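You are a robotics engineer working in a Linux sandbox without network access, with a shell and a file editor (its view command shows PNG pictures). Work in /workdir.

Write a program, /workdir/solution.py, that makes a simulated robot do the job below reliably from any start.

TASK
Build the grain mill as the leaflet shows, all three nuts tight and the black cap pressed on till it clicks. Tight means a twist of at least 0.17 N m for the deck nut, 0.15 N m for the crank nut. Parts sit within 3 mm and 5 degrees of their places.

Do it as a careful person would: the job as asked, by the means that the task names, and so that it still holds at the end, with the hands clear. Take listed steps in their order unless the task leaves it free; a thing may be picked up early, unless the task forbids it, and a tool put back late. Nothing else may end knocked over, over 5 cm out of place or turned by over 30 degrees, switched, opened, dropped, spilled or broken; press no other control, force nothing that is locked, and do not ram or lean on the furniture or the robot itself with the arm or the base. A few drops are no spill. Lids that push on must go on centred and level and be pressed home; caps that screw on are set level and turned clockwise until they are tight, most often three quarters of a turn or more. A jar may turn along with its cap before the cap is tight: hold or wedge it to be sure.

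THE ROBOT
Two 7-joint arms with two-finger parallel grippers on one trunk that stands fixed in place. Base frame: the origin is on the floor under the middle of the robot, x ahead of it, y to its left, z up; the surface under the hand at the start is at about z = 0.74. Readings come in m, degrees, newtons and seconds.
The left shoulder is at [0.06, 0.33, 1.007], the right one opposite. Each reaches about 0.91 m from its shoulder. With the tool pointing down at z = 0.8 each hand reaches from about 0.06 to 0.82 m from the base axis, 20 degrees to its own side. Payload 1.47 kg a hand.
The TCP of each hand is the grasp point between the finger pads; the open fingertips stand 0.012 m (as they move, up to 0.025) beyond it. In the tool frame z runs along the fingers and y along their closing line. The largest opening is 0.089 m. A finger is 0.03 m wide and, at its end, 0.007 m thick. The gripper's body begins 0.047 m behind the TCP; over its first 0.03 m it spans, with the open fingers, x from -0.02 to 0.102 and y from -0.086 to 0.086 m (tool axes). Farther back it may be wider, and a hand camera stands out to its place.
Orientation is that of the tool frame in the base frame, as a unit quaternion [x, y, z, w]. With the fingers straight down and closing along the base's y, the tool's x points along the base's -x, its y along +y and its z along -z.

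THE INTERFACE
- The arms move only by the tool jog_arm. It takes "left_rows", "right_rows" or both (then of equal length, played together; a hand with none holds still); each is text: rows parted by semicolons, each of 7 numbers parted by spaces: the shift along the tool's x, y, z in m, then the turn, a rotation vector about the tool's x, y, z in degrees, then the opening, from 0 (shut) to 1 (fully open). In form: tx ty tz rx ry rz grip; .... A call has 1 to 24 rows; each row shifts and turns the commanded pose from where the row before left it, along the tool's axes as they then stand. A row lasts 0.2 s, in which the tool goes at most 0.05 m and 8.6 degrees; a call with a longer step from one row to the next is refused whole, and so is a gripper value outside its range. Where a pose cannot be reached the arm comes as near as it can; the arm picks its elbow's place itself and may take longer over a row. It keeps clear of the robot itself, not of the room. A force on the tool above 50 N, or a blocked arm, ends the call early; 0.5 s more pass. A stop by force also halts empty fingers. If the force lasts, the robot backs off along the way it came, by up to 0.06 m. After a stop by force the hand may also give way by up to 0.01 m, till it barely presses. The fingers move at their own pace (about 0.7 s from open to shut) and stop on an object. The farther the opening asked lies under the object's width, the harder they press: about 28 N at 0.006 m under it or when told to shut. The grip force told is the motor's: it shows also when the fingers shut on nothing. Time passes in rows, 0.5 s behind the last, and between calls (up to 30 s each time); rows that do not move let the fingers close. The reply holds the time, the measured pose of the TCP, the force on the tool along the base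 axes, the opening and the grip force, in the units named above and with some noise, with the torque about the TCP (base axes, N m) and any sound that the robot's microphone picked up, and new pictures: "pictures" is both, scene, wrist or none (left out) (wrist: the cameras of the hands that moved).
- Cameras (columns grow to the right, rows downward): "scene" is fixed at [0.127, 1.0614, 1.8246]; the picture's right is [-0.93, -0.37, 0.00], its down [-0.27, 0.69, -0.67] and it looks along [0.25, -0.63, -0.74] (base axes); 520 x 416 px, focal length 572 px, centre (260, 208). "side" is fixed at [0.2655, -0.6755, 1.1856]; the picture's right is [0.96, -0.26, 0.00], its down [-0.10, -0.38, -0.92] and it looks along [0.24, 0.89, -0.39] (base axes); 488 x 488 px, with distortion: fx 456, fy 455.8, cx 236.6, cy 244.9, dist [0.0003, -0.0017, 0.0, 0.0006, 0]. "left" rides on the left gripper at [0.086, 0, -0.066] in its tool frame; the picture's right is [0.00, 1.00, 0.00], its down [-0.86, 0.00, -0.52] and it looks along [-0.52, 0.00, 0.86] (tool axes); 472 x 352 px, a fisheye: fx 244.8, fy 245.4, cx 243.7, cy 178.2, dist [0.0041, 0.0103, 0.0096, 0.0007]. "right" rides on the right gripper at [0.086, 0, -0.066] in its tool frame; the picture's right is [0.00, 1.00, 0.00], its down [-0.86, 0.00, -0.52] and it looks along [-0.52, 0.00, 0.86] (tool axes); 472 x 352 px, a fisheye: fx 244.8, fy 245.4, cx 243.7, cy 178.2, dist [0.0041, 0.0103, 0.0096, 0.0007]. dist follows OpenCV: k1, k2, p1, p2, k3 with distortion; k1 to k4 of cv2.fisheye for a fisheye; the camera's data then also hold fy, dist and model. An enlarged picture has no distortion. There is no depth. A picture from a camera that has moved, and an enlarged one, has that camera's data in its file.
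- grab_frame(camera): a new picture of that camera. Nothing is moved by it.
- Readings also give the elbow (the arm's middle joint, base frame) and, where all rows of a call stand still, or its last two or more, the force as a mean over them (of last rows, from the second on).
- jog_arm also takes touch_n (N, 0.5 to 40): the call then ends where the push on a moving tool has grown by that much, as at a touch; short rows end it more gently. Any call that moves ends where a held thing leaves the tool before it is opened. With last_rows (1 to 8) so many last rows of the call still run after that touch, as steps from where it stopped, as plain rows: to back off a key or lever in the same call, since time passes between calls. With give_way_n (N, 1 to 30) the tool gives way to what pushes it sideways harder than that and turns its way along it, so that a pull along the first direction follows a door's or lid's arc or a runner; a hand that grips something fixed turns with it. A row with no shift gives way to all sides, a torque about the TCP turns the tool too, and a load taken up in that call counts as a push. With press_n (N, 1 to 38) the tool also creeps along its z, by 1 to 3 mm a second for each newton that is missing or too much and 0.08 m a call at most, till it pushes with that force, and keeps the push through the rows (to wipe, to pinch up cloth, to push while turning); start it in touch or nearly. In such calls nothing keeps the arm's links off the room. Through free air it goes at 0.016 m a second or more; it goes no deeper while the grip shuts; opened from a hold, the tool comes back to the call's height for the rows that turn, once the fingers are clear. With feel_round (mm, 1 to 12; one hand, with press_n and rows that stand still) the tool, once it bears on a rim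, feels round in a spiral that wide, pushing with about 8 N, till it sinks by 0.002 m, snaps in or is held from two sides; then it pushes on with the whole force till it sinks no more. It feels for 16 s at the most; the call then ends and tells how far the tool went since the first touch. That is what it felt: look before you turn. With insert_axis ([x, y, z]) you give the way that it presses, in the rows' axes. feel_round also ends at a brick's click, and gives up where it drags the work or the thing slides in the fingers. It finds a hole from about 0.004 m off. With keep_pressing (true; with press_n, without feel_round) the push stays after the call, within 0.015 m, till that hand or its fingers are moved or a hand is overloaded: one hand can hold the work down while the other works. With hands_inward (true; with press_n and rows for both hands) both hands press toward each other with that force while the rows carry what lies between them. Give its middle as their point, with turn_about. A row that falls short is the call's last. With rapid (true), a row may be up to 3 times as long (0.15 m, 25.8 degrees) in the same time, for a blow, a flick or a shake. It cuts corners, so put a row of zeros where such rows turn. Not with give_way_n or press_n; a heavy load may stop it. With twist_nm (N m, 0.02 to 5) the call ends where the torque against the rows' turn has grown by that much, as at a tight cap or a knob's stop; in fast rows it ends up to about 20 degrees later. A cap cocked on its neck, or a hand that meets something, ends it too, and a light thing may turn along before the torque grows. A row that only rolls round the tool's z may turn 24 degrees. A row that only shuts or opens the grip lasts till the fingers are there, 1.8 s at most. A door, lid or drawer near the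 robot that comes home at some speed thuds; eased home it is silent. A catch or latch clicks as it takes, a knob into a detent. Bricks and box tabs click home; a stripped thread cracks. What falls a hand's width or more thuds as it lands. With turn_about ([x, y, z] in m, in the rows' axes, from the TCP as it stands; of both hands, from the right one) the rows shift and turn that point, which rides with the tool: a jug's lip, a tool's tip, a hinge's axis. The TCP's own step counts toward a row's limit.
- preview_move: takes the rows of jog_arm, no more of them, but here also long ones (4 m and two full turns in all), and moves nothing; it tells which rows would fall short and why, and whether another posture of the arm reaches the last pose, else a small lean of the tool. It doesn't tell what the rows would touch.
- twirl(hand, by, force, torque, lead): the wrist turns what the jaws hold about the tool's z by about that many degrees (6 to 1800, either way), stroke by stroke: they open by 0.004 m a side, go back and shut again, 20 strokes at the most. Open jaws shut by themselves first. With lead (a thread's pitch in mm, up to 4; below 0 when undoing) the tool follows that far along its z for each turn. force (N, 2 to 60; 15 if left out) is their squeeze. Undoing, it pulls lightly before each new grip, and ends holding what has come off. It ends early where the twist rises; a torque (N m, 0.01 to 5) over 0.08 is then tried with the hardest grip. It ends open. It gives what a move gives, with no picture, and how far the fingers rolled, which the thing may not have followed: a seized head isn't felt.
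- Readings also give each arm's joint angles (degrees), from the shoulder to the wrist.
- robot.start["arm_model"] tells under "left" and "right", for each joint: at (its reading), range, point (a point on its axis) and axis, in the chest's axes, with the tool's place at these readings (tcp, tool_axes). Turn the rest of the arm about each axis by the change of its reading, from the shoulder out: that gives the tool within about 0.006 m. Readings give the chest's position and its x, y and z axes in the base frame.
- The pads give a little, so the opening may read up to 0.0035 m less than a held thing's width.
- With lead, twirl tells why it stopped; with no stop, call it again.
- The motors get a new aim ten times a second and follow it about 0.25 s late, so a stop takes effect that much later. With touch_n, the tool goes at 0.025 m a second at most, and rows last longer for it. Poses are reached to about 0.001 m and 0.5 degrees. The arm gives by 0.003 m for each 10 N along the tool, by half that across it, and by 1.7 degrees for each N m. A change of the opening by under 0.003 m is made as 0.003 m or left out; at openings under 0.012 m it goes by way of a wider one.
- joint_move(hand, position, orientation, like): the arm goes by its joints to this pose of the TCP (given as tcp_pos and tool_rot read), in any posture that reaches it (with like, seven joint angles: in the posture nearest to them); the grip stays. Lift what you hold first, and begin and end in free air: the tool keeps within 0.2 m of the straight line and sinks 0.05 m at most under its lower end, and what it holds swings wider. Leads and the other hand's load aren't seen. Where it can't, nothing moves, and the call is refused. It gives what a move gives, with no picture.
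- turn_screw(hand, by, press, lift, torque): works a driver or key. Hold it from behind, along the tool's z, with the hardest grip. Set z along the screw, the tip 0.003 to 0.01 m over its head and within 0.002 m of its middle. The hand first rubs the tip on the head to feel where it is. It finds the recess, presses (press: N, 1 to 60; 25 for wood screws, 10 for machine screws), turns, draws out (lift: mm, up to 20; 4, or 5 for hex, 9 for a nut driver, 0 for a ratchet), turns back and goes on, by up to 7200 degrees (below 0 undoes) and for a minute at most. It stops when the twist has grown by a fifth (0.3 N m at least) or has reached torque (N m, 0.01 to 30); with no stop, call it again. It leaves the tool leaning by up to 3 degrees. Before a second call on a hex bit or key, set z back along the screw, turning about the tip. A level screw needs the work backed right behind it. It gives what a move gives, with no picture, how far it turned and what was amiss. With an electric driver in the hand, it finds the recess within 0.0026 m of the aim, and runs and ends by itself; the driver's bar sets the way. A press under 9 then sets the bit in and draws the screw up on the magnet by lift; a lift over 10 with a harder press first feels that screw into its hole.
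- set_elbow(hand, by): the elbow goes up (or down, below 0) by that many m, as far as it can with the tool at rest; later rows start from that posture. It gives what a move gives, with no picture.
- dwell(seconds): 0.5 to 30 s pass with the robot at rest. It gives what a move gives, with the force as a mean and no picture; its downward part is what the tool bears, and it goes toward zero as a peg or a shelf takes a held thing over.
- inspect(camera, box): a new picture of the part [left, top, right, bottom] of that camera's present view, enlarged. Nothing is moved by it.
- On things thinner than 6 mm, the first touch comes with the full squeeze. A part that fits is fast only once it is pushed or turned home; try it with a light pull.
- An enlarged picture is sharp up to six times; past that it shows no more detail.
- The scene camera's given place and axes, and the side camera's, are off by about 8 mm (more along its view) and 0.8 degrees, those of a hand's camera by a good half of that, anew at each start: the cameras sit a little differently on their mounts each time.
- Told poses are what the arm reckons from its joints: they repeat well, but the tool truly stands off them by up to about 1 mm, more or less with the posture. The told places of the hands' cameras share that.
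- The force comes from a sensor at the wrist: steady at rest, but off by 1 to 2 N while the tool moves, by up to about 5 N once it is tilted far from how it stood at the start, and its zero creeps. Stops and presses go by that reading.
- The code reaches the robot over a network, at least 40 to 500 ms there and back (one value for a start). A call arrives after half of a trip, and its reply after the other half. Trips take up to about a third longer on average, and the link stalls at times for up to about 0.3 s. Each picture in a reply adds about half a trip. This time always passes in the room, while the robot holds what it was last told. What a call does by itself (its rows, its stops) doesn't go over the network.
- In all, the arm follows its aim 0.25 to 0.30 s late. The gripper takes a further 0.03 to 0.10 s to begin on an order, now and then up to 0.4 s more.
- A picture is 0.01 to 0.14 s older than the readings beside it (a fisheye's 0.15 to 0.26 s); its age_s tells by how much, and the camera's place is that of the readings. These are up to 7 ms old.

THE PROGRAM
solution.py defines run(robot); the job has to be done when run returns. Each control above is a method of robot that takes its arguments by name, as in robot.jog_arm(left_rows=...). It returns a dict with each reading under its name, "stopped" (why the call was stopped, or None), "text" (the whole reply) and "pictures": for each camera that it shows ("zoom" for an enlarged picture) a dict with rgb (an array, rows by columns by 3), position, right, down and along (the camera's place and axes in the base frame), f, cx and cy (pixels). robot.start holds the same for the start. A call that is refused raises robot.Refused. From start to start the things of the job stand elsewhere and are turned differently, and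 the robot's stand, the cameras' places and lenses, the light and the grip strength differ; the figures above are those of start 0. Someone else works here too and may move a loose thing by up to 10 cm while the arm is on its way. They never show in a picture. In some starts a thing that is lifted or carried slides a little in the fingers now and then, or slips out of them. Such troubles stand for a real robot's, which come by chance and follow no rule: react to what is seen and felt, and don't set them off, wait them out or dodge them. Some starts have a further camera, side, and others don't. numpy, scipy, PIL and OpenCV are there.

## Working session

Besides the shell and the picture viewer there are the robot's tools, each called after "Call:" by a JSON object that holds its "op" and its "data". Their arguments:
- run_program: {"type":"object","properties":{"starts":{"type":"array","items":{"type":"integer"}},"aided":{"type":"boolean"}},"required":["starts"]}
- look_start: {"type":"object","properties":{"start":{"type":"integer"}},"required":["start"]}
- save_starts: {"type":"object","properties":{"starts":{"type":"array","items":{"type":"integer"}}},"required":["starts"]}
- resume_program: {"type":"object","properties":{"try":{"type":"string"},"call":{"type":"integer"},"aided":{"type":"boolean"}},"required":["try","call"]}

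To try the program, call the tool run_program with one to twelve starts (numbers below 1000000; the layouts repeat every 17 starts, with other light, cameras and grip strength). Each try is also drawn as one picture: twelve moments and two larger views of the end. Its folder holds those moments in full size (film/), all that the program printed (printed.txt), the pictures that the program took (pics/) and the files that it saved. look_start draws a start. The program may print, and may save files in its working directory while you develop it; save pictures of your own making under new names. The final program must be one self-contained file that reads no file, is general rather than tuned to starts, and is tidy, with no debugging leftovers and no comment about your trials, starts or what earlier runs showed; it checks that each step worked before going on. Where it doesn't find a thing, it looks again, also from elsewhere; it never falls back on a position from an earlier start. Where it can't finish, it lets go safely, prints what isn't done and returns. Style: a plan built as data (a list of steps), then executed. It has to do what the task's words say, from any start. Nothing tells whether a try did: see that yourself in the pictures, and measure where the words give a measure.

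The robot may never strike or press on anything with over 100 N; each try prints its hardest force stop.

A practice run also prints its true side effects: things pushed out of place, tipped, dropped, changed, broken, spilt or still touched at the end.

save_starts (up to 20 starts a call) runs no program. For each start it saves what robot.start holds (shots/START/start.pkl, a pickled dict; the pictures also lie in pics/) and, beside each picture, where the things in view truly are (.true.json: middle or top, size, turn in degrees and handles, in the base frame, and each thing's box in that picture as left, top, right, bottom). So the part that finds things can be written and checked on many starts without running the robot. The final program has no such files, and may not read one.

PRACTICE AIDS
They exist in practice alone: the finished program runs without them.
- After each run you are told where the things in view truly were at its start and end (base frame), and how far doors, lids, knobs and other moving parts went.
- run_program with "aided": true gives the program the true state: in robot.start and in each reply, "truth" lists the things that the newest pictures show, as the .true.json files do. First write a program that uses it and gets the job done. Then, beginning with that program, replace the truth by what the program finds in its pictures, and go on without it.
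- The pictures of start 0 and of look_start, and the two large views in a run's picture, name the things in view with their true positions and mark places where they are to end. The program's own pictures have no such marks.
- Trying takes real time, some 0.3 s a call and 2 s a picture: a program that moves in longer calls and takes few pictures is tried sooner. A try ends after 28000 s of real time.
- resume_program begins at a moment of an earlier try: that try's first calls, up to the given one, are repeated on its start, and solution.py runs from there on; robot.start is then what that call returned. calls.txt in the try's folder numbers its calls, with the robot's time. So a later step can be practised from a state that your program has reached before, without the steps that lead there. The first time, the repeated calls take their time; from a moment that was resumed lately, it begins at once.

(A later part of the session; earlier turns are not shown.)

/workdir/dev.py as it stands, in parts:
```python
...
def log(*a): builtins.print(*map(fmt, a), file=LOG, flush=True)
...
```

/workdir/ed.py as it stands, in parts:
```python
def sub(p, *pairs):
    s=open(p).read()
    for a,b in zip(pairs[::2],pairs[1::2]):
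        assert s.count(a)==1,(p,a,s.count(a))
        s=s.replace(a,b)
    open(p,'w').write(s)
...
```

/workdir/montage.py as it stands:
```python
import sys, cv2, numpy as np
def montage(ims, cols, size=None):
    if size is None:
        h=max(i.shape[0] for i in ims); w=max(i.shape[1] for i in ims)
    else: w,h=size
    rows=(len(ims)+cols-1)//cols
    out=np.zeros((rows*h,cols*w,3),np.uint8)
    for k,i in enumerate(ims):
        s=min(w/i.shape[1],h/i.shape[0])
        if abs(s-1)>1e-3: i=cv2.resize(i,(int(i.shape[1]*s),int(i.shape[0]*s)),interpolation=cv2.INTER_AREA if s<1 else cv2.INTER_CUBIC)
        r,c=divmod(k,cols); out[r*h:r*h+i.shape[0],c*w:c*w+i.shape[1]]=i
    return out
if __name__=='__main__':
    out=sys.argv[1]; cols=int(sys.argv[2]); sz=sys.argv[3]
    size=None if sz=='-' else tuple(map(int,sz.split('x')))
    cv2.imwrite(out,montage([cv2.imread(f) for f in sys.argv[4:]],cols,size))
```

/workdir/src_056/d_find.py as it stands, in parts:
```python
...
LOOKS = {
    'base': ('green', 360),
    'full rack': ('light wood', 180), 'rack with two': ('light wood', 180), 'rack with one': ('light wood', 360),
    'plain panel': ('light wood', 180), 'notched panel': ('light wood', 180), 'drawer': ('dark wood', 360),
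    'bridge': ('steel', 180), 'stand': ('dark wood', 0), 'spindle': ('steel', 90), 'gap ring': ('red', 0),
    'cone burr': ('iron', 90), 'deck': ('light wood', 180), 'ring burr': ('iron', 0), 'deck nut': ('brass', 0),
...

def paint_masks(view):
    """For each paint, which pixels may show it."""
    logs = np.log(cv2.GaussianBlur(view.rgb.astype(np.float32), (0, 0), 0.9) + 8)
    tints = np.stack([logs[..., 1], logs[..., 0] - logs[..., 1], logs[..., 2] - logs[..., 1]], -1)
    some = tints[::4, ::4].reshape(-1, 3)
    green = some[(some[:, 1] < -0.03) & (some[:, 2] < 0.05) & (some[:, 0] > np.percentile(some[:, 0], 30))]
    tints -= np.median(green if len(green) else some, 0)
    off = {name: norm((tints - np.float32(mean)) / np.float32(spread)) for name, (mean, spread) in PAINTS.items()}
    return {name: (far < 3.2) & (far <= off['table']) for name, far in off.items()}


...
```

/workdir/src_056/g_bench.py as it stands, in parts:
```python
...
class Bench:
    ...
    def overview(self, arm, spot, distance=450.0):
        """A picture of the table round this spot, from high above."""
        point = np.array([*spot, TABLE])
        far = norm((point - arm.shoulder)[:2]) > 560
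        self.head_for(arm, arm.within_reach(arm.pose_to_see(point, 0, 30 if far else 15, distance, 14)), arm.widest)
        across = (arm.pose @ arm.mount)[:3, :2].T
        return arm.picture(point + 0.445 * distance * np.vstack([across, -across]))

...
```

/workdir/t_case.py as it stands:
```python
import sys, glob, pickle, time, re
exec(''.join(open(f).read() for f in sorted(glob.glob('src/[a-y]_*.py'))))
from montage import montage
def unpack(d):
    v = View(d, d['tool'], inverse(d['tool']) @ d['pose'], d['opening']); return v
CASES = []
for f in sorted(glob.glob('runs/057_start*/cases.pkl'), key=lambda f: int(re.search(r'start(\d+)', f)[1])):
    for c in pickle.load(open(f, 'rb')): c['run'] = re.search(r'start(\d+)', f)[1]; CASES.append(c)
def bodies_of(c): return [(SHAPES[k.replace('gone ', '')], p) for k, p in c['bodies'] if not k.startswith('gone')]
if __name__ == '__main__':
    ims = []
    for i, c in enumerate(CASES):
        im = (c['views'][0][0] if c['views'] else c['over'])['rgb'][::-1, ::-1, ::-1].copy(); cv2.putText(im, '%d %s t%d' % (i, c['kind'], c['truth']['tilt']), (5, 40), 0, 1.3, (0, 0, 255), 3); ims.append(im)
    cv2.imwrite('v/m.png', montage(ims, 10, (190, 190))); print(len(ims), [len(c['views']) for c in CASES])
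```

Call:
{"op": "run_program", "data": {"starts": [0,2,4,5,7,8,10,12,14,16], "aided": true}}

```text
start 0: the program ran to its end; ended at 480 s after 283 calls; force stops 0; side effects: none; picture: runs/058_start0/film.png
truly, at the start (base frame, m): mill base middle [0.616, 0.151, 0.798], turned -87.0 degrees; notched side panel middle [0.671, 0.506, 0.783], turned -103.0 degrees; plain back panel middle [0.706, 0.497, 0.783], turned -103.0 degrees; notched side panel middle [0.741, 0.489, 0.783], turned -103.0 degrees; meal drawer middle [0.607, 0.352, 0.776], turned -90.0 degrees; spindle bridge middle [0.431, 0.245, 0.75], turned 53.0 degrees; square spindle middle [0.666, 0.027, 0.806], turned -73.0 degrees; gap ring middle [0.563, -0.106, 0.743], turned 7.0 degrees; cone burr middle [0.431, -0.184, 0.75], turned 45.0 degrees; bearing sleeve middle [0.658, -0.203, 0.765], turned -119.0 degrees; mill deck middle [0.482, 0.528, 0.754], turned 148.0 degrees; ring burr middle [0.575, 0.008, 0.753], turned 25.0 degrees; copper hopper middle [0.702, -0.088, 0.762], turned -90.0 degrees; mill crank middle [0.558, -0.166, 0.766], turned 24.0 degrees; crank grip middle [0.462, -0.007, 0.755], turned -6.0 degrees; deck nut middle [0.506, 0.171, 0.746], turned -40.0 degrees
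truly, at the end (base frame, m): mill base middle [0.616, 0.151, 0.798], turned -87.0 degrees; notched side panel middle [0.671, 0.506, 0.783], turned -103.0 degrees; plain back panel middle [0.706, 0.497, 0.783], turned -103.0 degrees; notched side panel middle [0.741, 0.489, 0.783], turned -103.0 degrees; meal drawer middle [0.446, 0.499, 0.788], turned -54.0 degrees; spindle bridge middle [0.431, 0.245, 0.75], turned 53.0 degrees; square spindle middle [0.598, 0.113, 0.764], turned -18.0 degrees; gap ring middle [0.543, 0.364, 0.75], turned -95.0 degrees; cone burr middle [0.438, 0.202, 0.751], turned -33.0 degrees; bearing sleeve middle [0.658, -0.203, 0.765], turned -119.0 degrees; mill deck middle [0.466, 0.548, 0.746], turned 133.0 degrees; ring burr middle [0.568, 0.431, 0.753], turned 86.0 degrees; copper hopper middle [0.702, -0.088, 0.762], turned -90.0 degrees; mill crank middle [0.618, 0.042, 0.759], turned -137.0 degrees; crank grip middle [0.527, 0.185, 0.755], turned 127.0 degrees; deck nut middle [0.506, 0.171, 0.746], turned -40.0 degrees

start 2: the program ran to its end; ended at 486 s after 234 calls; force stops 0; side effects: none; picture: runs/058_start2/film.png
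truly, at the start (base frame, m): mill base middle [0.609, -0.057, 0.798], turned -86.0 degrees; notched side panel middle [0.732, 0.278, 0.783], turned -116.0 degrees; plain back panel middle [0.765, 0.262, 0.783], turned -116.0 degrees; notched side panel middle [0.797, 0.247, 0.783], turned -116.0 degrees; meal drawer middle [0.395, 0.012, 0.776], turned -169.0 degrees; spindle bridge middle [0.595, 0.119, 0.75], turned 151.0 degrees; square spindle middle [0.678, -0.194, 0.806], turned -80.0 degrees; gap ring middle [0.574, -0.343, 0.743], turned 102.0 degrees; cone burr middle [0.377, -0.108, 0.75], turned 161.0 degrees; bearing sleeve middle [0.33, -0.082, 0.765], turned 2.0 degrees; mill deck middle [0.422, 0.2, 0.754], turned 31.0 degrees; ring burr middle [0.476, -0.167, 0.753], turned -96.0 degrees; copper hopper middle [0.677, -0.305, 0.762], turned -163.0 degrees; mill crank middle [0.546, -0.261, 0.766], turned 73.0 degrees; crank grip middle [0.573, -0.46, 0.755], turned 59.0 degrees; deck nut middle [0.541, -0.184, 0.746], turned 67.0 degrees
truly, at the end (base frame, m): mill base middle [0.609, -0.057, 0.798], turned -86.0 degrees; notched side panel middle [0.732, 0.278, 0.783], turned -116.0 degrees; plain back panel middle [0.765, 0.262, 0.783], turned -116.0 degrees; notched side panel middle [0.797, 0.247, 0.783], turned -116.0 degrees; meal drawer middle [0.395, 0.012, 0.776], turned -169.0 degrees; spindle bridge middle [0.595, 0.119, 0.75], turned 151.0 degrees; square spindle middle [0.26, -0.021, 0.746], turned -153.0 degrees; gap ring middle [0.574, -0.343, 0.743], turned 103.0 degrees; cone burr middle [0.616, -0.016, 0.768], turned 136.0 degrees; bearing sleeve middle [0.579, -0.323, 0.765], turned 11.0 degrees; mill deck middle [0.422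, 0.2, 0.754], turned 31.0 degrees; ring burr middle [0.476, -0.167, 0.753], turned -96.0 degrees; copper hopper middle [0.677, -0.305, 0.762], turned -163.0 degrees; mill crank middle [0.645, -0.079, 0.784], turned 45.0 degrees; crank grip middle [0.574, -0.459, 0.755], turned 18.0 degrees; deck nut middle [0.541, -0.184, 0.746], turned 67.0 degrees

start 4: the program ran to its end; ended at 468 s after 244 calls; force stops 0; side effects: none; picture: runs/058_start4/film.png
truly, at the start (base frame, m): mill base middle [0.588, 0.01, 0.798], turned 0.0 degrees; notched side panel middle [0.678, 0.331, 0.783], turned -68.0 degrees; plain back panel middle [0.712, 0.344, 0.783], turned -68.0 degrees; notched side panel middle [0.745, 0.358, 0.783], turned -68.0 degrees; meal drawer middle [0.676, 0.218, 0.776], turned -104.0 degrees; spindle bridge middle [0.516, 0.181, 0.75], turned 124.0 degrees; square spindle middle [0.663, -0.154, 0.806], turned -108.0 degrees; gap ring middle [0.454, -0.237, 0.743], turned 155.0 degrees; cone burr middle [0.456, 0.027, 0.75], turned -17.0 degrees; bearing sleeve middle [0.361, 0.003, 0.765], turned 120.0 degrees; mill deck middle [0.376, 0.183, 0.746], turned -112.0 degrees; ring burr middle [0.722, -0.032, 0.753], turned -5.0 degrees; copper hopper middle [0.753, -0.309, 0.762], turned -95.0 degrees; mill crank middle [0.518, -0.239, 0.766], turned 76.0 degrees; crank grip middle [0.386, -0.133, 0.755], turned 152.0 degrees; deck nut middle [0.487, 0.416, 0.746], turned -48.0 degrees
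truly, at the end (base frame, m): mill base middle [0.588, 0.01, 0.798], turned 0.0 degrees; notched side panel middle [0.678, 0.33, 0.783], turned -68.0 degrees; plain back panel middle [0.414, -0.002, 0.777], turned -34.0 degrees; notched side panel middle [0.745, 0.358, 0.783], turned -68.0 degrees; meal drawer middle [0.457, 0.195, 0.788], turned -180.0 degrees; spindle bridge middle [0.516, 0.181, 0.75], turned 124.0 degrees; square spindle middle [0.663, -0.154, 0.806], turned -108.0 degrees; gap ring middle [0.454, -0.237, 0.743], turned 155.0 degrees; cone burr middle [0.356, 0.111, 0.757], turned -53.0 degrees; bearing sleeve middle [0.361, 0.003, 0.765], turned 120.0 degrees; mill deck middle [0.374, 0.183, 0.746], turned -112.0 degrees; ring burr middle [0.722, -0.032, 0.753], turned -5.0 degrees; copper hopper middle [0.385, 0.179, 0.77], turned -105.0 degrees; mill crank middle [0.518, -0.24, 0.766], turned 76.0 degrees; crank grip middle [0.386, -0.133, 0.755], turned 152.0 degrees; deck nut middle [0.487, 0.416, 0.746], turned -48.0 degrees

start 5: the program ran to its end; ended at 556 s after 277 calls; force stops 0; side effects: none; picture: runs/058_start5/film.png
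truly, at the start (base frame, m): mill base middle [0.591, 0.039, 0.798], turned -91.0 degrees; notched side panel middle [0.684, 0.351, 0.783], turned -97.0 degrees; plain back panel middle [0.719, 0.347, 0.783], turned -97.0 degrees; notched side panel middle [0.755, 0.343, 0.783], turned -97.0 degrees; meal drawer middle [0.577, 0.24, 0.776], turned -60.0 degrees; spindle bridge middle [0.433, 0.104, 0.75], turned -105.0 degrees; square spindle middle [0.716, -0.075, 0.806], turned -118.0 degrees; gap ring middle [0.735, 0.158, 0.743], turned 33.0 degrees; cone burr middle [0.396, -0.041, 0.75], turned 111.0 degrees; bearing sleeve middle [0.599, -0.119, 0.765], turned 113.0 degrees; mill deck middle [0.506, 0.427, 0.754], turned -80.0 degrees; ring burr middle [0.397, -0.12, 0.753], turned -151.0 degrees; copper hopper middle [0.761, -0.285, 0.762], turned -46.0 degrees; mill crank middle [0.582, -0.288, 0.766], turned -177.0 degrees; crank grip middle [0.472, -0.09, 0.755], turned 28.0 degrees; deck nut middle [0.445, 0.224, 0.746], turned 72.0 degrees
truly, at the end (base frame, m): mill base middle [0.591, 0.039, 0.798], turned -91.0 degrees; notched side panel middle [0.688, 0.351, 0.783], turned -97.0 degrees; plain back panel middle [0.72, 0.347, 0.783], turned -97.0 degrees; notched side panel middle [0.756, 0.342, 0.783], turned -97.0 degrees; meal drawer middle [0.592, 0.418, 0.785], turned 12.0 degrees; spindle bridge middle [0.433, 0.104, 0.75], turned -105.0 degrees; square spindle middle [0.716, -0.075, 0.806], turned -118.0 degrees; gap ring middle [0.683, 0.154, 0.743], turned -94.0 degrees; cone burr middle [0.396, -0.041, 0.75], turned 111.0 degrees; bearing sleeve middle [0.561, -0.03, 0.783], turned 119.0 degrees; mill deck middle [0.671, 0.161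, 0.761], turned -132.0 degrees; ring burr middle [0.397, -0.12, 0.753], turned -151.0 degrees; copper hopper middle [0.419, 0.422, 0.762], turned 62.0 degrees; mill crank middle [0.576, -0.086, 0.75], turned -165.0 degrees; crank grip middle [0.528, 0.035, 0.773], turned 45.0 degrees; deck nut middle [0.677, -0.172, 0.751], turned 18.0 degrees

start 7: the program ran to its end; ended at 446 s after 248 calls; force stops 0; side effects: none; picture: runs/058_start7/film.png
truly, at the start (base frame, m): mill base middle [0.59, 0.062, 0.798], turned -5.0 degrees; notched side panel middle [0.707, 0.355, 0.783], turned -64.0 degrees; plain back panel middle [0.74, 0.371, 0.783], turned -64.0 degrees; notched side panel middle [0.772, 0.387, 0.783], turned -64.0 degrees; meal drawer middle [0.631, 0.258, 0.776], turned -91.0 degrees; spindle bridge middle [0.368, 0.135, 0.75], turned -51.0 degrees; square spindle middle [0.725, -0.098, 0.806], turned -105.0 degrees; gap ring middle [0.657, -0.106, 0.743], turned 150.0 degrees; cone burr middle [0.594, -0.264, 0.75], turned 39.0 degrees; bearing sleeve middle [0.576, -0.075, 0.765], turned 151.0 degrees; mill deck middle [0.467, 0.353, 0.758], turned 84.0 degrees; ring burr middle [0.39, 0.015, 0.753], turned 142.0 degrees; copper hopper middle [0.687, -0.23, 0.762], turned 91.0 degrees; mill crank middle [0.562, -0.124, 0.766], turned -169.0 degrees; crank grip middle [0.728, -0.037, 0.755], turned -75.0 degrees; deck nut middle [0.453, 0.117, 0.746], turned 11.0 degrees
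truly, at the end (base frame, m): mill base middle [0.59, 0.062, 0.798], turned -5.0 degrees; notched side panel middle [0.707, 0.355, 0.783], turned -64.0 degrees; plain back panel middle [0.74, 0.371, 0.783], turned -64.0 degrees; notched side panel middle [0.772, 0.387, 0.783], turned -64.0 degrees; meal drawer middle [0.454, 0.047, 0.776], turned -162.0 degrees; spindle bridge middle [0.559, 0.041, 0.768], turned -59.0 degrees; square spindle middle [0.45, 0.139, 0.746], turned 81.0 degrees; gap ring middle [0.676, -0.109, 0.743], turned 158.0 degrees; cone burr middle [0.594, -0.264, 0.75], turned 39.0 degrees; bearing sleeve middle [0.569, -0.074, 0.765], turned 165.0 degrees; mill deck middle [0.467, 0.353, 0.758], turned 84.0 degrees; ring burr middle [0.391, 0.014, 0.753], turned 141.0 degrees; copper hopper middle [0.638, -0.087, 0.767], turned 54.0 degrees; mill crank middle [0.551, 0.084, 0.784], turned -137.0 degrees; crank grip middle [0.728, -0.037, 0.755], turned -75.0 degrees; deck nut middle [0.661, -0.08, 0.746], turned -7.0 degrees

start 8: the program ran to its end; ended at 542 s after 288 calls; force stops 0; side effects: none; picture: runs/058_start8/film.png
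truly, at the start (base frame, m): mill base middle [0.599, 0.032, 0.798], turned -87.0 degrees; notched side panel middle [0.671, 0.361, 0.783], turned -80.0 degrees; plain back panel middle [0.707, 0.368, 0.783], turned -80.0 degrees; notched side panel middle [0.742, 0.374, 0.783], turned -80.0 degrees; meal drawer middle [0.417, 0.117, 0.776], turned 58.0 degrees; spindle bridge middle [0.383, -0.078, 0.75], turned 112.0 degrees; square spindle middle [0.72, -0.101, 0.806], turned -69.0 degrees; gap ring middle [0.487, -0.016, 0.743], turned -125.0 degrees; cone burr middle [0.395, -0.23, 0.75], turned -101.0 degrees; bearing sleeve middle [0.717, -0.001, 0.765], turned -76.0 degrees; mill deck middle [0.427, 0.275, 0.753], turned -172.0 degrees; ring burr middle [0.566, -0.124, 0.753], turned -120.0 degrees; copper hopper middle [0.699, -0.228, 0.762], turned 80.0 degrees; mill crank middle [0.529, -0.299, 0.766], turned -104.0 degrees; crank grip middle [0.482, -0.161, 0.755], turned 54.0 degrees; deck nut middle [0.701, 0.205, 0.746], turned 116.0 degrees
truly, at the end (base frame, m): mill base middle [0.599, 0.032, 0.798], turned -87.0 degrees; notched side panel middle [0.671, 0.361, 0.783], turned -80.0 degrees; plain back panel middle [0.707, 0.368, 0.783], turned -80.0 degrees; notched side panel middle [0.742, 0.374, 0.783], turned -80.0 degrees; meal drawer middle [0.723, 0.076, 0.776], turned -97.0 degrees; spindle bridge middle [0.644, -0.222, 0.75], turned 99.0 degrees; square spindle middle [0.72, -0.101, 0.806], turned -69.0 degrees; gap ring middle [0.336, -0.073, 0.743], turned 174.0 degrees; cone burr middle [0.426, -0.096, 0.75], turned -42.0 degrees; bearing sleeve middle [0.718, -0.003, 0.765], turned -80.0 degrees; mill deck middle [0.345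, 0.11, 0.8], turned 139.0 degrees; ring burr middle [0.336, -0.079, 0.753], turned -75.0 degrees; copper hopper middle [0.563, 0.152, 0.767], turned 179.0 degrees; mill crank middle [0.529, -0.299, 0.766], turned -104.0 degrees; crank grip middle [0.482, -0.161, 0.755], turned 54.0 degrees; deck nut middle [0.701, 0.205, 0.746], turned 116.0 degrees

start 10: the program ran to its end; ended at 456 s after 248 calls; force stops 0; side effects: none; picture: runs/058_start10/film.png
truly, at the start (base frame, m): mill base middle [0.665, -0.008, 0.798], turned -90.0 degrees; notched side panel middle [0.751, 0.322, 0.783], turned -82.0 degrees; plain back panel middle [0.787, 0.327, 0.783], turned -82.0 degrees; notched side panel middle [0.823, 0.332, 0.783], turned -82.0 degrees; meal drawer middle [0.743, 0.158, 0.776], turned 23.0 degrees; spindle bridge middle [0.502, 0.057, 0.75], turned 34.0 degrees; square spindle middle [0.782, -0.19, 0.806], turned -81.0 degrees; gap ring middle [0.458, -0.066, 0.743], turned -112.0 degrees; cone burr middle [0.592, 0.159, 0.75], turned -136.0 degrees; bearing sleeve middle [0.786, -0.01, 0.765], turned 67.0 degrees; mill deck middle [0.432, 0.19, 0.746], turned 178.0 degrees; ring burr middle [0.578, -0.142, 0.753], turned 57.0 degrees; copper hopper middle [0.683, -0.159, 0.762], turned 89.0 degrees; mill crank middle [0.681, -0.337, 0.766], turned 45.0 degrees; crank grip middle [0.446, -0.253, 0.755], turned -168.0 degrees; deck nut middle [0.523, -0.049, 0.746], turned 173.0 degrees
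truly, at the end (base frame, m): mill base middle [0.665, -0.007, 0.798], turned -90.0 degrees; notched side panel middle [0.751, 0.322, 0.783], turned -82.0 degrees; plain back panel middle [0.607, -0.121, 0.769], turned 156.0 degrees; notched side panel middle [0.823, 0.332, 0.783], turned -82.0 degrees; meal drawer middle [0.663, 0.234, 0.782], turned 129.0 degrees; spindle bridge middle [0.616, -0.097, 0.762], turned -15.0 degrees; square spindle middle [0.782, -0.19, 0.806], turned -81.0 degrees; gap ring middle [0.458, -0.066, 0.743], turned -112.0 degrees; cone burr middle [0.592, 0.159, 0.75], turned -136.0 degrees; bearing sleeve middle [0.631, 0.002, 0.767], turned 106.0 degrees; mill deck middle [0.432, 0.19, 0.746], turned 178.0 degrees; ring burr middle [0.578, -0.143, 0.753], turned 57.0 degrees; copper hopper middle [0.655, -0.279, 0.762], turned -151.0 degrees; mill crank middle [0.681, -0.337, 0.766], turned 45.0 degrees; crank grip middle [0.447, -0.252, 0.755], turned -171.0 degrees; deck nut middle [0.44, -0.201, 0.746], turned 112.0 degrees

start 12: the program ran to its end; ended at 480 s after 273 calls; force stops 0; side effects: none; picture: runs/058_start12/film.png
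truly, at the start (base frame, m): mill base middle [0.621, 0.039, 0.798], turned -85.0 degrees; notched side panel middle [0.658, 0.362, 0.783], turned -106.0 degrees; plain back panel middle [0.692, 0.353, 0.783], turned -106.0 degrees; notched side panel middle [0.727, 0.343, 0.783], turned -106.0 degrees; meal drawer middle [0.667, 0.206, 0.776], turned 30.0 degrees; spindle bridge middle [0.529, 0.222, 0.75], turned -78.0 degrees; square spindle middle [0.668, -0.115, 0.806], turned -85.0 degrees; gap ring middle [0.737, -0.041, 0.743], turned 50.0 degrees; cone burr middle [0.428, -0.295, 0.75], turned -165.0 degrees; bearing sleeve middle [0.507, -0.157, 0.765], turned -75.0 degrees; mill deck middle [0.41, 0.223, 0.746], turned -88.0 degrees; ring burr middle [0.532, -0.224, 0.753], turned 143.0 degrees; copper hopper middle [0.684, -0.249, 0.762], turned 107.0 degrees; mill crank middle [0.391, 0.046, 0.766], turned -34.0 degrees; crank grip middle [0.474, -0.026, 0.755], turned 93.0 degrees; deck nut middle [0.477, 0.128, 0.746], turned 144.0 degrees
truly, at the end (base frame, m): mill base middle [0.621, 0.039, 0.798], turned -85.0 degrees; notched side panel middle [0.658, 0.362, 0.783], turned -106.0 degrees; plain back panel middle [0.657, 0.042, 0.795], turned -44.0 degrees; notched side panel middle [0.727, 0.343, 0.783], turned -106.0 degrees; meal drawer middle [0.666, 0.217, 0.776], turned 28.0 degrees; spindle bridge middle [0.519, -0.134, 0.751], turned -47.0 degrees; square spindle middle [0.68, 0.161, 0.747], turned -80.0 degrees; gap ring middle [0.737, -0.041, 0.743], turned 50.0 degrees; cone burr middle [0.619, -0.021, 0.768], turned 180.0 degrees; bearing sleeve middle [0.523, -0.102, 0.749], turned -152.0 degrees; mill deck middle [0.546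, -0.241, 0.8], turned -49.0 degrees; ring burr middle [0.478, -0.168, 0.753], turned -83.0 degrees; copper hopper middle [0.576, 0.066, 0.837], turned 179.0 degrees; mill crank middle [0.391, 0.046, 0.766], turned -34.0 degrees; crank grip middle [0.474, -0.026, 0.755], turned 93.0 degrees; deck nut middle [0.477, 0.128, 0.746], turned 144.0 degrees

start 14: the program ran to its end; ended at 416 s after 217 calls; force stops 0; side effects: none; picture: runs/058_start14/film.png
truly, at the start (base frame, m): mill base middle [0.621, 0.152, 0.798], turned -92.0 degrees; notched side panel middle [0.746, 0.474, 0.783], turned -110.0 degrees; plain back panel middle [0.78, 0.462, 0.783], turned -110.0 degrees; notched side panel middle [0.814, 0.449, 0.783], turned -110.0 degrees; meal drawer middle [0.666, 0.316, 0.776], turned 127.0 degrees; spindle bridge middle [0.566, 0.312, 0.75], turned -91.0 degrees; square spindle middle [0.715, 0.012, 0.806], turned -69.0 degrees; gap ring middle [0.5, 0.178, 0.743], turned -19.0 degrees; cone burr middle [0.43, 0.112, 0.75], turned -23.0 degrees; bearing sleeve middle [0.442, -0.11, 0.765], turned -38.0 degrees; mill deck middle [0.405, 0.38, 0.746], turned -28.0 degrees; ring burr middle [0.625, -0.02, 0.753], turned 150.0 degrees; copper hopper middle [0.696, -0.131, 0.762], turned -94.0 degrees; mill crank middle [0.583, -0.138, 0.766], turned -135.0 degrees; crank grip middle [0.42, 0.025, 0.755], turned 122.0 degrees; deck nut middle [0.506, 0.06, 0.746], turned 172.0 degrees
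truly, at the end (base frame, m): mill base middle [0.621, 0.152, 0.798], turned -92.0 degrees; notched side panel middle [0.746, 0.474, 0.783], turned -110.0 degrees; plain back panel middle [0.78, 0.462, 0.783], turned -110.0 degrees; notched side panel middle [0.814, 0.449, 0.783], turned -110.0 degrees; meal drawer middle [0.359, 0.239, 0.776], turned 98.0 degrees; spindle bridge middle [0.505, 0.171, 0.754], turned 95.0 degrees; square spindle middle [0.512, 0.133, 0.757], turned -27.0 degrees; gap ring middle [0.489, 0.208, 0.744], turned -58.0 degrees; cone burr middle [0.43, 0.112, 0.75], turned -23.0 degrees; bearing sleeve middle [0.442, -0.11, 0.765], turned -38.0 degrees; mill deck middle [0.38, 0.108, 0.759], turned -1.0 degrees; ring burr middle [0.625, -0.02, 0.753], turned 150.0 degrees; copper hopper middle [0.696, -0.131, 0.762], turned -94.0 degrees; mill crank middle [0.583, -0.138, 0.766], turned -135.0 degrees; crank grip middle [0.42, 0.025, 0.755], turned 122.0 degrees; deck nut middle [0.604, -0.031, 0.773], turned 113.0 degrees

start 16: the program ran to its end; ended at 498 s after 286 calls; force stops 0; side effects: none; picture: runs/058_start16/film.png
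truly, at the start (base frame, m): mill base middle [0.62, 0.006, 0.798], turned -88.0 degrees; notched side panel middle [0.653, 0.303, 0.783], turned -95.0 degrees; plain back panel middle [0.689, 0.299, 0.783], turned -95.0 degrees; notched side panel middle [0.725, 0.296, 0.783], turned -95.0 degrees; meal drawer middle [0.659, 0.168, 0.776], turned -30.0 degrees; spindle bridge middle [0.586, 0.429, 0.75], turned -168.0 degrees; square spindle middle [0.694, -0.152, 0.806], turned -93.0 degrees; gap ring middle [0.67, -0.214, 0.743], turned 49.0 degrees; cone burr middle [0.535, -0.256, 0.75], turned -55.0 degrees; bearing sleeve middle [0.497, -0.138, 0.765], turned -124.0 degrees; mill deck middle [0.434, 0.351, 0.758], turned 88.0 degrees; ring burr middle [0.799, -0.282, 0.753], turned -1.0 degrees; copper hopper middle [0.54, -0.363, 0.762], turned -177.0 degrees; mill crank middle [0.386, -0.172, 0.766], turned 39.0 degrees; crank grip middle [0.683, -0.313, 0.755], turned 109.0 degrees; deck nut middle [0.417, 0.041, 0.746], turned 160.0 degrees
truly, at the end (base frame, m): mill base middle [0.62, 0.006, 0.798], turned -88.0 degrees; notched side panel middle [0.653, 0.303, 0.783], turned -95.0 degrees; plain back panel middle [0.404, -0.28, 0.744], turned -177.0 degrees; notched side panel middle [0.725, 0.296, 0.783], turned -95.0 degrees; meal drawer middle [0.596, -0.421, 0.776], turned 44.0 degrees; spindle bridge middle [0.586, 0.429, 0.75], turned -168.0 degrees; square spindle middle [0.694, -0.152, 0.806], turned -93.0 degrees; gap ring middle [0.543, 0.424, 0.755], turned 158.0 degrees; cone burr middle [0.589, -0.01, 0.768], turned -90.0 degrees; bearing sleeve middle [0.497, -0.138, 0.765], turned -124.0 degrees; mill deck middle [0.653, 0.037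, 0.839], turned 44.0 degrees; ring burr middle [0.799, -0.282, 0.753], turned -1.0 degrees; copper hopper middle [0.73, -0.335, 0.762], turned 180.0 degrees; mill crank middle [0.386, -0.172, 0.766], turned 39.0 degrees; crank grip middle [0.682, -0.314, 0.755], turned 108.0 degrees; deck nut middle [0.488, 0.177, 0.746], turned -68.0 degrees
```

```bash
cd /workdir && sed -i 's/057_start/058_start/' t_case.py && python t_case.py && cat > /tmp/m2.py <<'EOF'
import sys; sys.argv=['x']; __name__='x'
exec(open('/workdir/t_case.py').read())
ims=[]
for i,c in enumerate(CASES):
    v=unpack(c['views'][0][0]); m=paint_masks(v)[LOOKS[c['kind']][0]]
    im=v.rgb[:,:,::-1].copy(); im[m]=(im[m]*0.4+np.array([255,0,255])*0.6).astype(np.uint8); im=im[::-1,::-1].copy()
    cv2.putText(im, '%d %s t%d' % (i, c['kind'], c['truth']['tilt']), (5, 40), 0, 1.3, (0, 0, 255), 3); ims.append(im)
cv2.imwrite('v/m.png', montage(ims, 10, (190, 190)))
EOF
PYTHONPATH=. python /tmp/m2.py
```

```text
60 [3, 3, 3, 3, 3, 3, 3, 3, 3, 3, 3, 3, 3, 3, 3, 3, 3, 3, 3, 3, 3, 3, 3, 3, 3, 3, 3, 3, 3, 3, 3, 3, 3, 3, 3, 3, 3, 3, 3, 3, 3, 3, 3, 3, 3, 3, 3, 3, 3, 3, 3, 3, 3, 3, 3, 3, 3, 3, 3, 3]Traceback (most recent call last):
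  File "/tmp/m2.py", line 2, in <module>
    exec(open('/workdir/t_case.py').read())
    ~~~~^^^^^^^^^^^^^^^^^^^^^^^^^^^^^^^^^^^
  File "<string>", line 2, in <module>
  File "<string>", line 16, in <module>
ModuleNotFoundError: No module named 'cv2'
```

View /workdir/v/m.png

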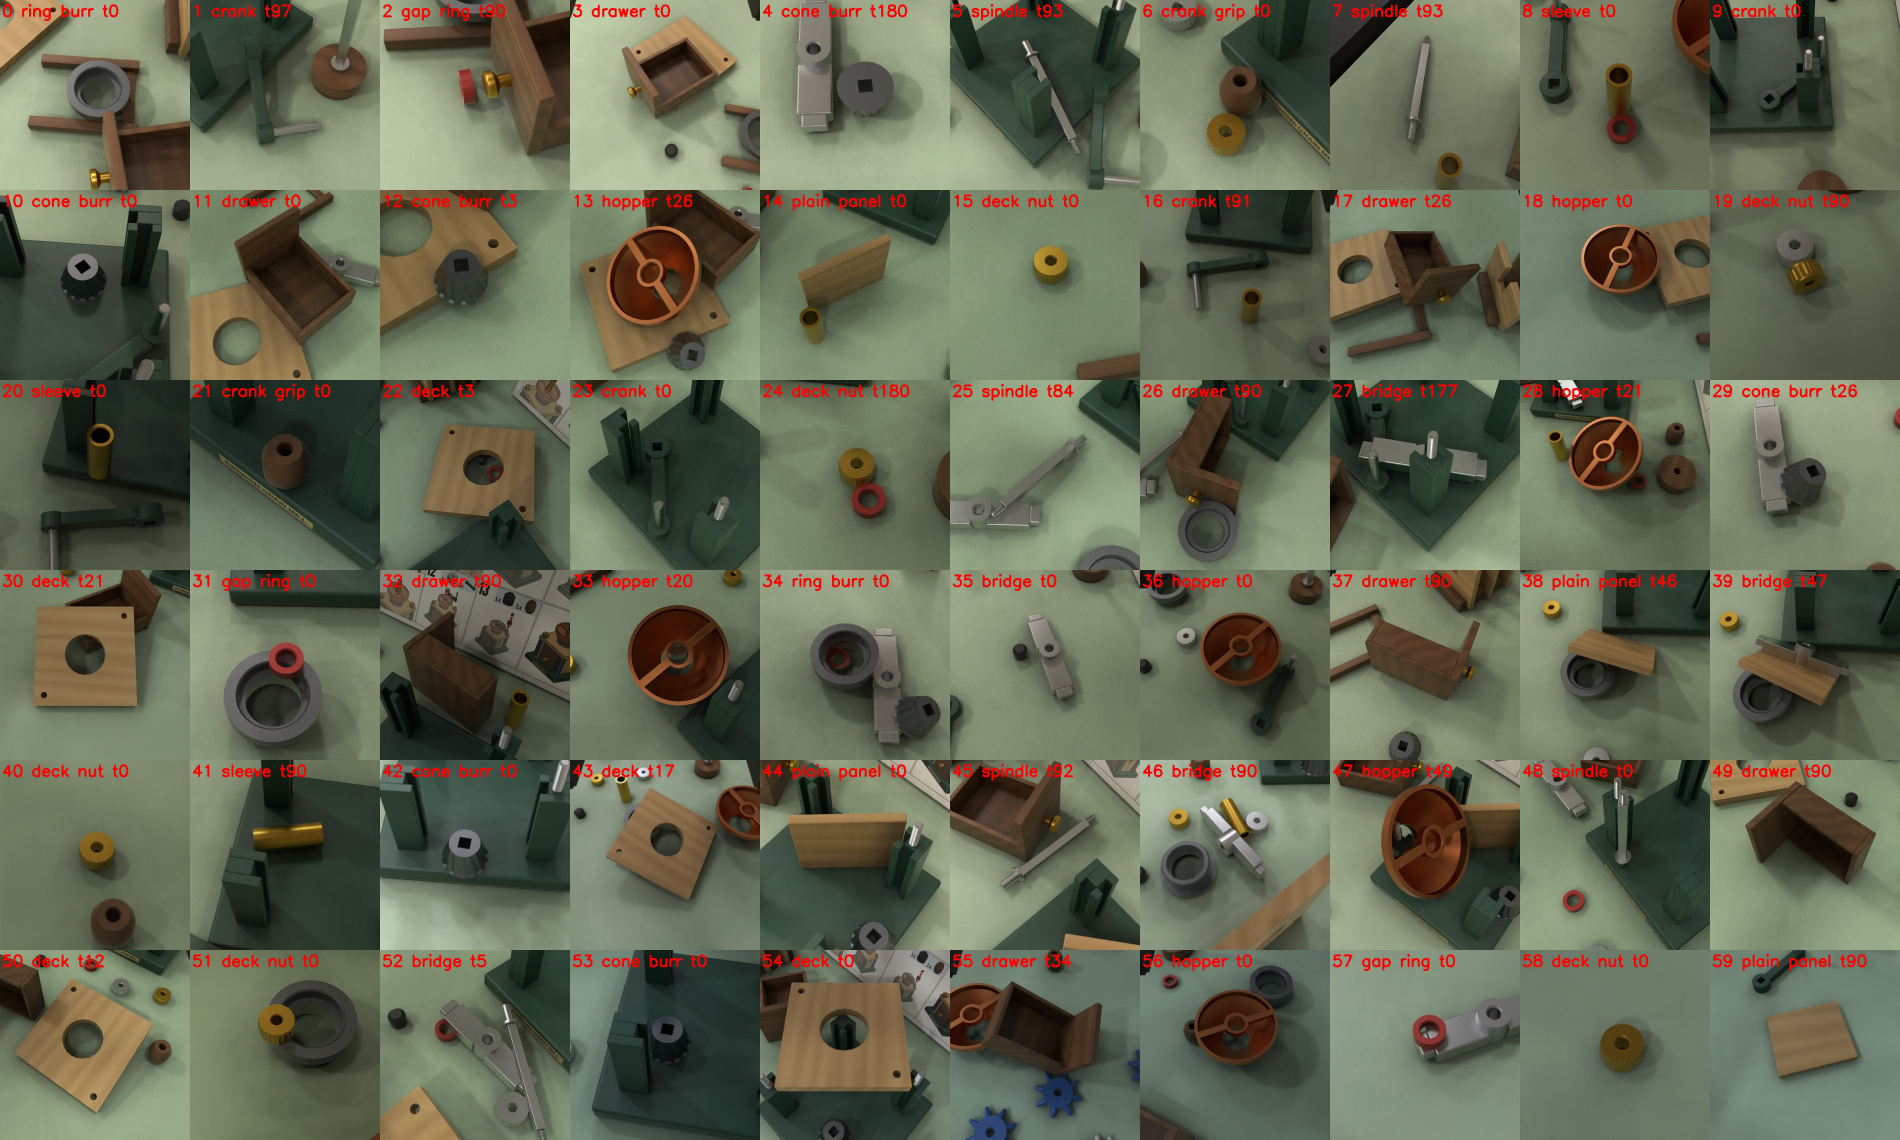

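```bash
cd /workdir && python - <<'EOF'
from ed import *
sub('src/d_find.py','''def paint_masks(view):
    """For each paint, which pixels may show it."""
    logs = np.log(cv2.GaussianBlur(view.rgb.astype(np.float32), (0, 0), 0.9) + 8)
    tints = np.stack([logs[..., 1], logs[..., 0] - logs[..., 1], logs[..., 2] - logs[..., 1]], -1)
    some = tints[::4, ::4].reshape(-1, 3)
    green = some[(some[:, 1] < -0.03) & (some[:, 2] < 0.05) & (some[:, 0] > np.percentile(some[:, 0], 30))]
    tints -= np.median(green if len(green) else some, 0)
''','''def tints_of(view):
    logs = np.log(cv2.GaussianBlur(view.rgb.astype(np.float32), (0, 0), 0.9) + 8)
    return np.stack([logs[..., 1], logs[..., 0] - logs[..., 1], logs[..., 2] - logs[..., 1]], -1)


def paint_masks(view, overview=None):
    """For each paint, which pixels may show it. For a close view, the table's tint is taken from an overview."""
    some = tints_of(overview or view)[::4, ::4].reshape(-1, 3)
    green = some[(some[:, 1] < -0.03) & (some[:, 2] < 0.05) & (some[:, 0] > np.percentile(some[:, 0], 30))]
    tints = tints_of(view) - np.median(green if len(green) else some, 0)
''')
EOF
cat > t_m2.py <<'EOF'
import sys; __name__='x'
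exec(open('/workdir/t_case.py').read())
ims=[]
for i,c in enumerate(CASES):
    v=unpack(c['views'][2][0]); m=paint_masks(v,unpack(c['over']))[LOOKS[c['kind']][0]]
    im=v.rgb[:,:,::-1].copy(); im[m]=(im[m]*0.4+np.array([255,0,255])*0.6).astype(np.uint8); im=im[::-1,::-1].copy()
    cv2.putText(im, '%d %s t%d' % (i, c['kind'], c['truth']['tilt']), (5, 40), 0, 1.3, (0, 0, 255), 3); ims.append(im)
cv2.imwrite('v/m.png', montage(ims, 10, (190, 190)))
EOF
python t_m2.py
```

```text
(no output)
```

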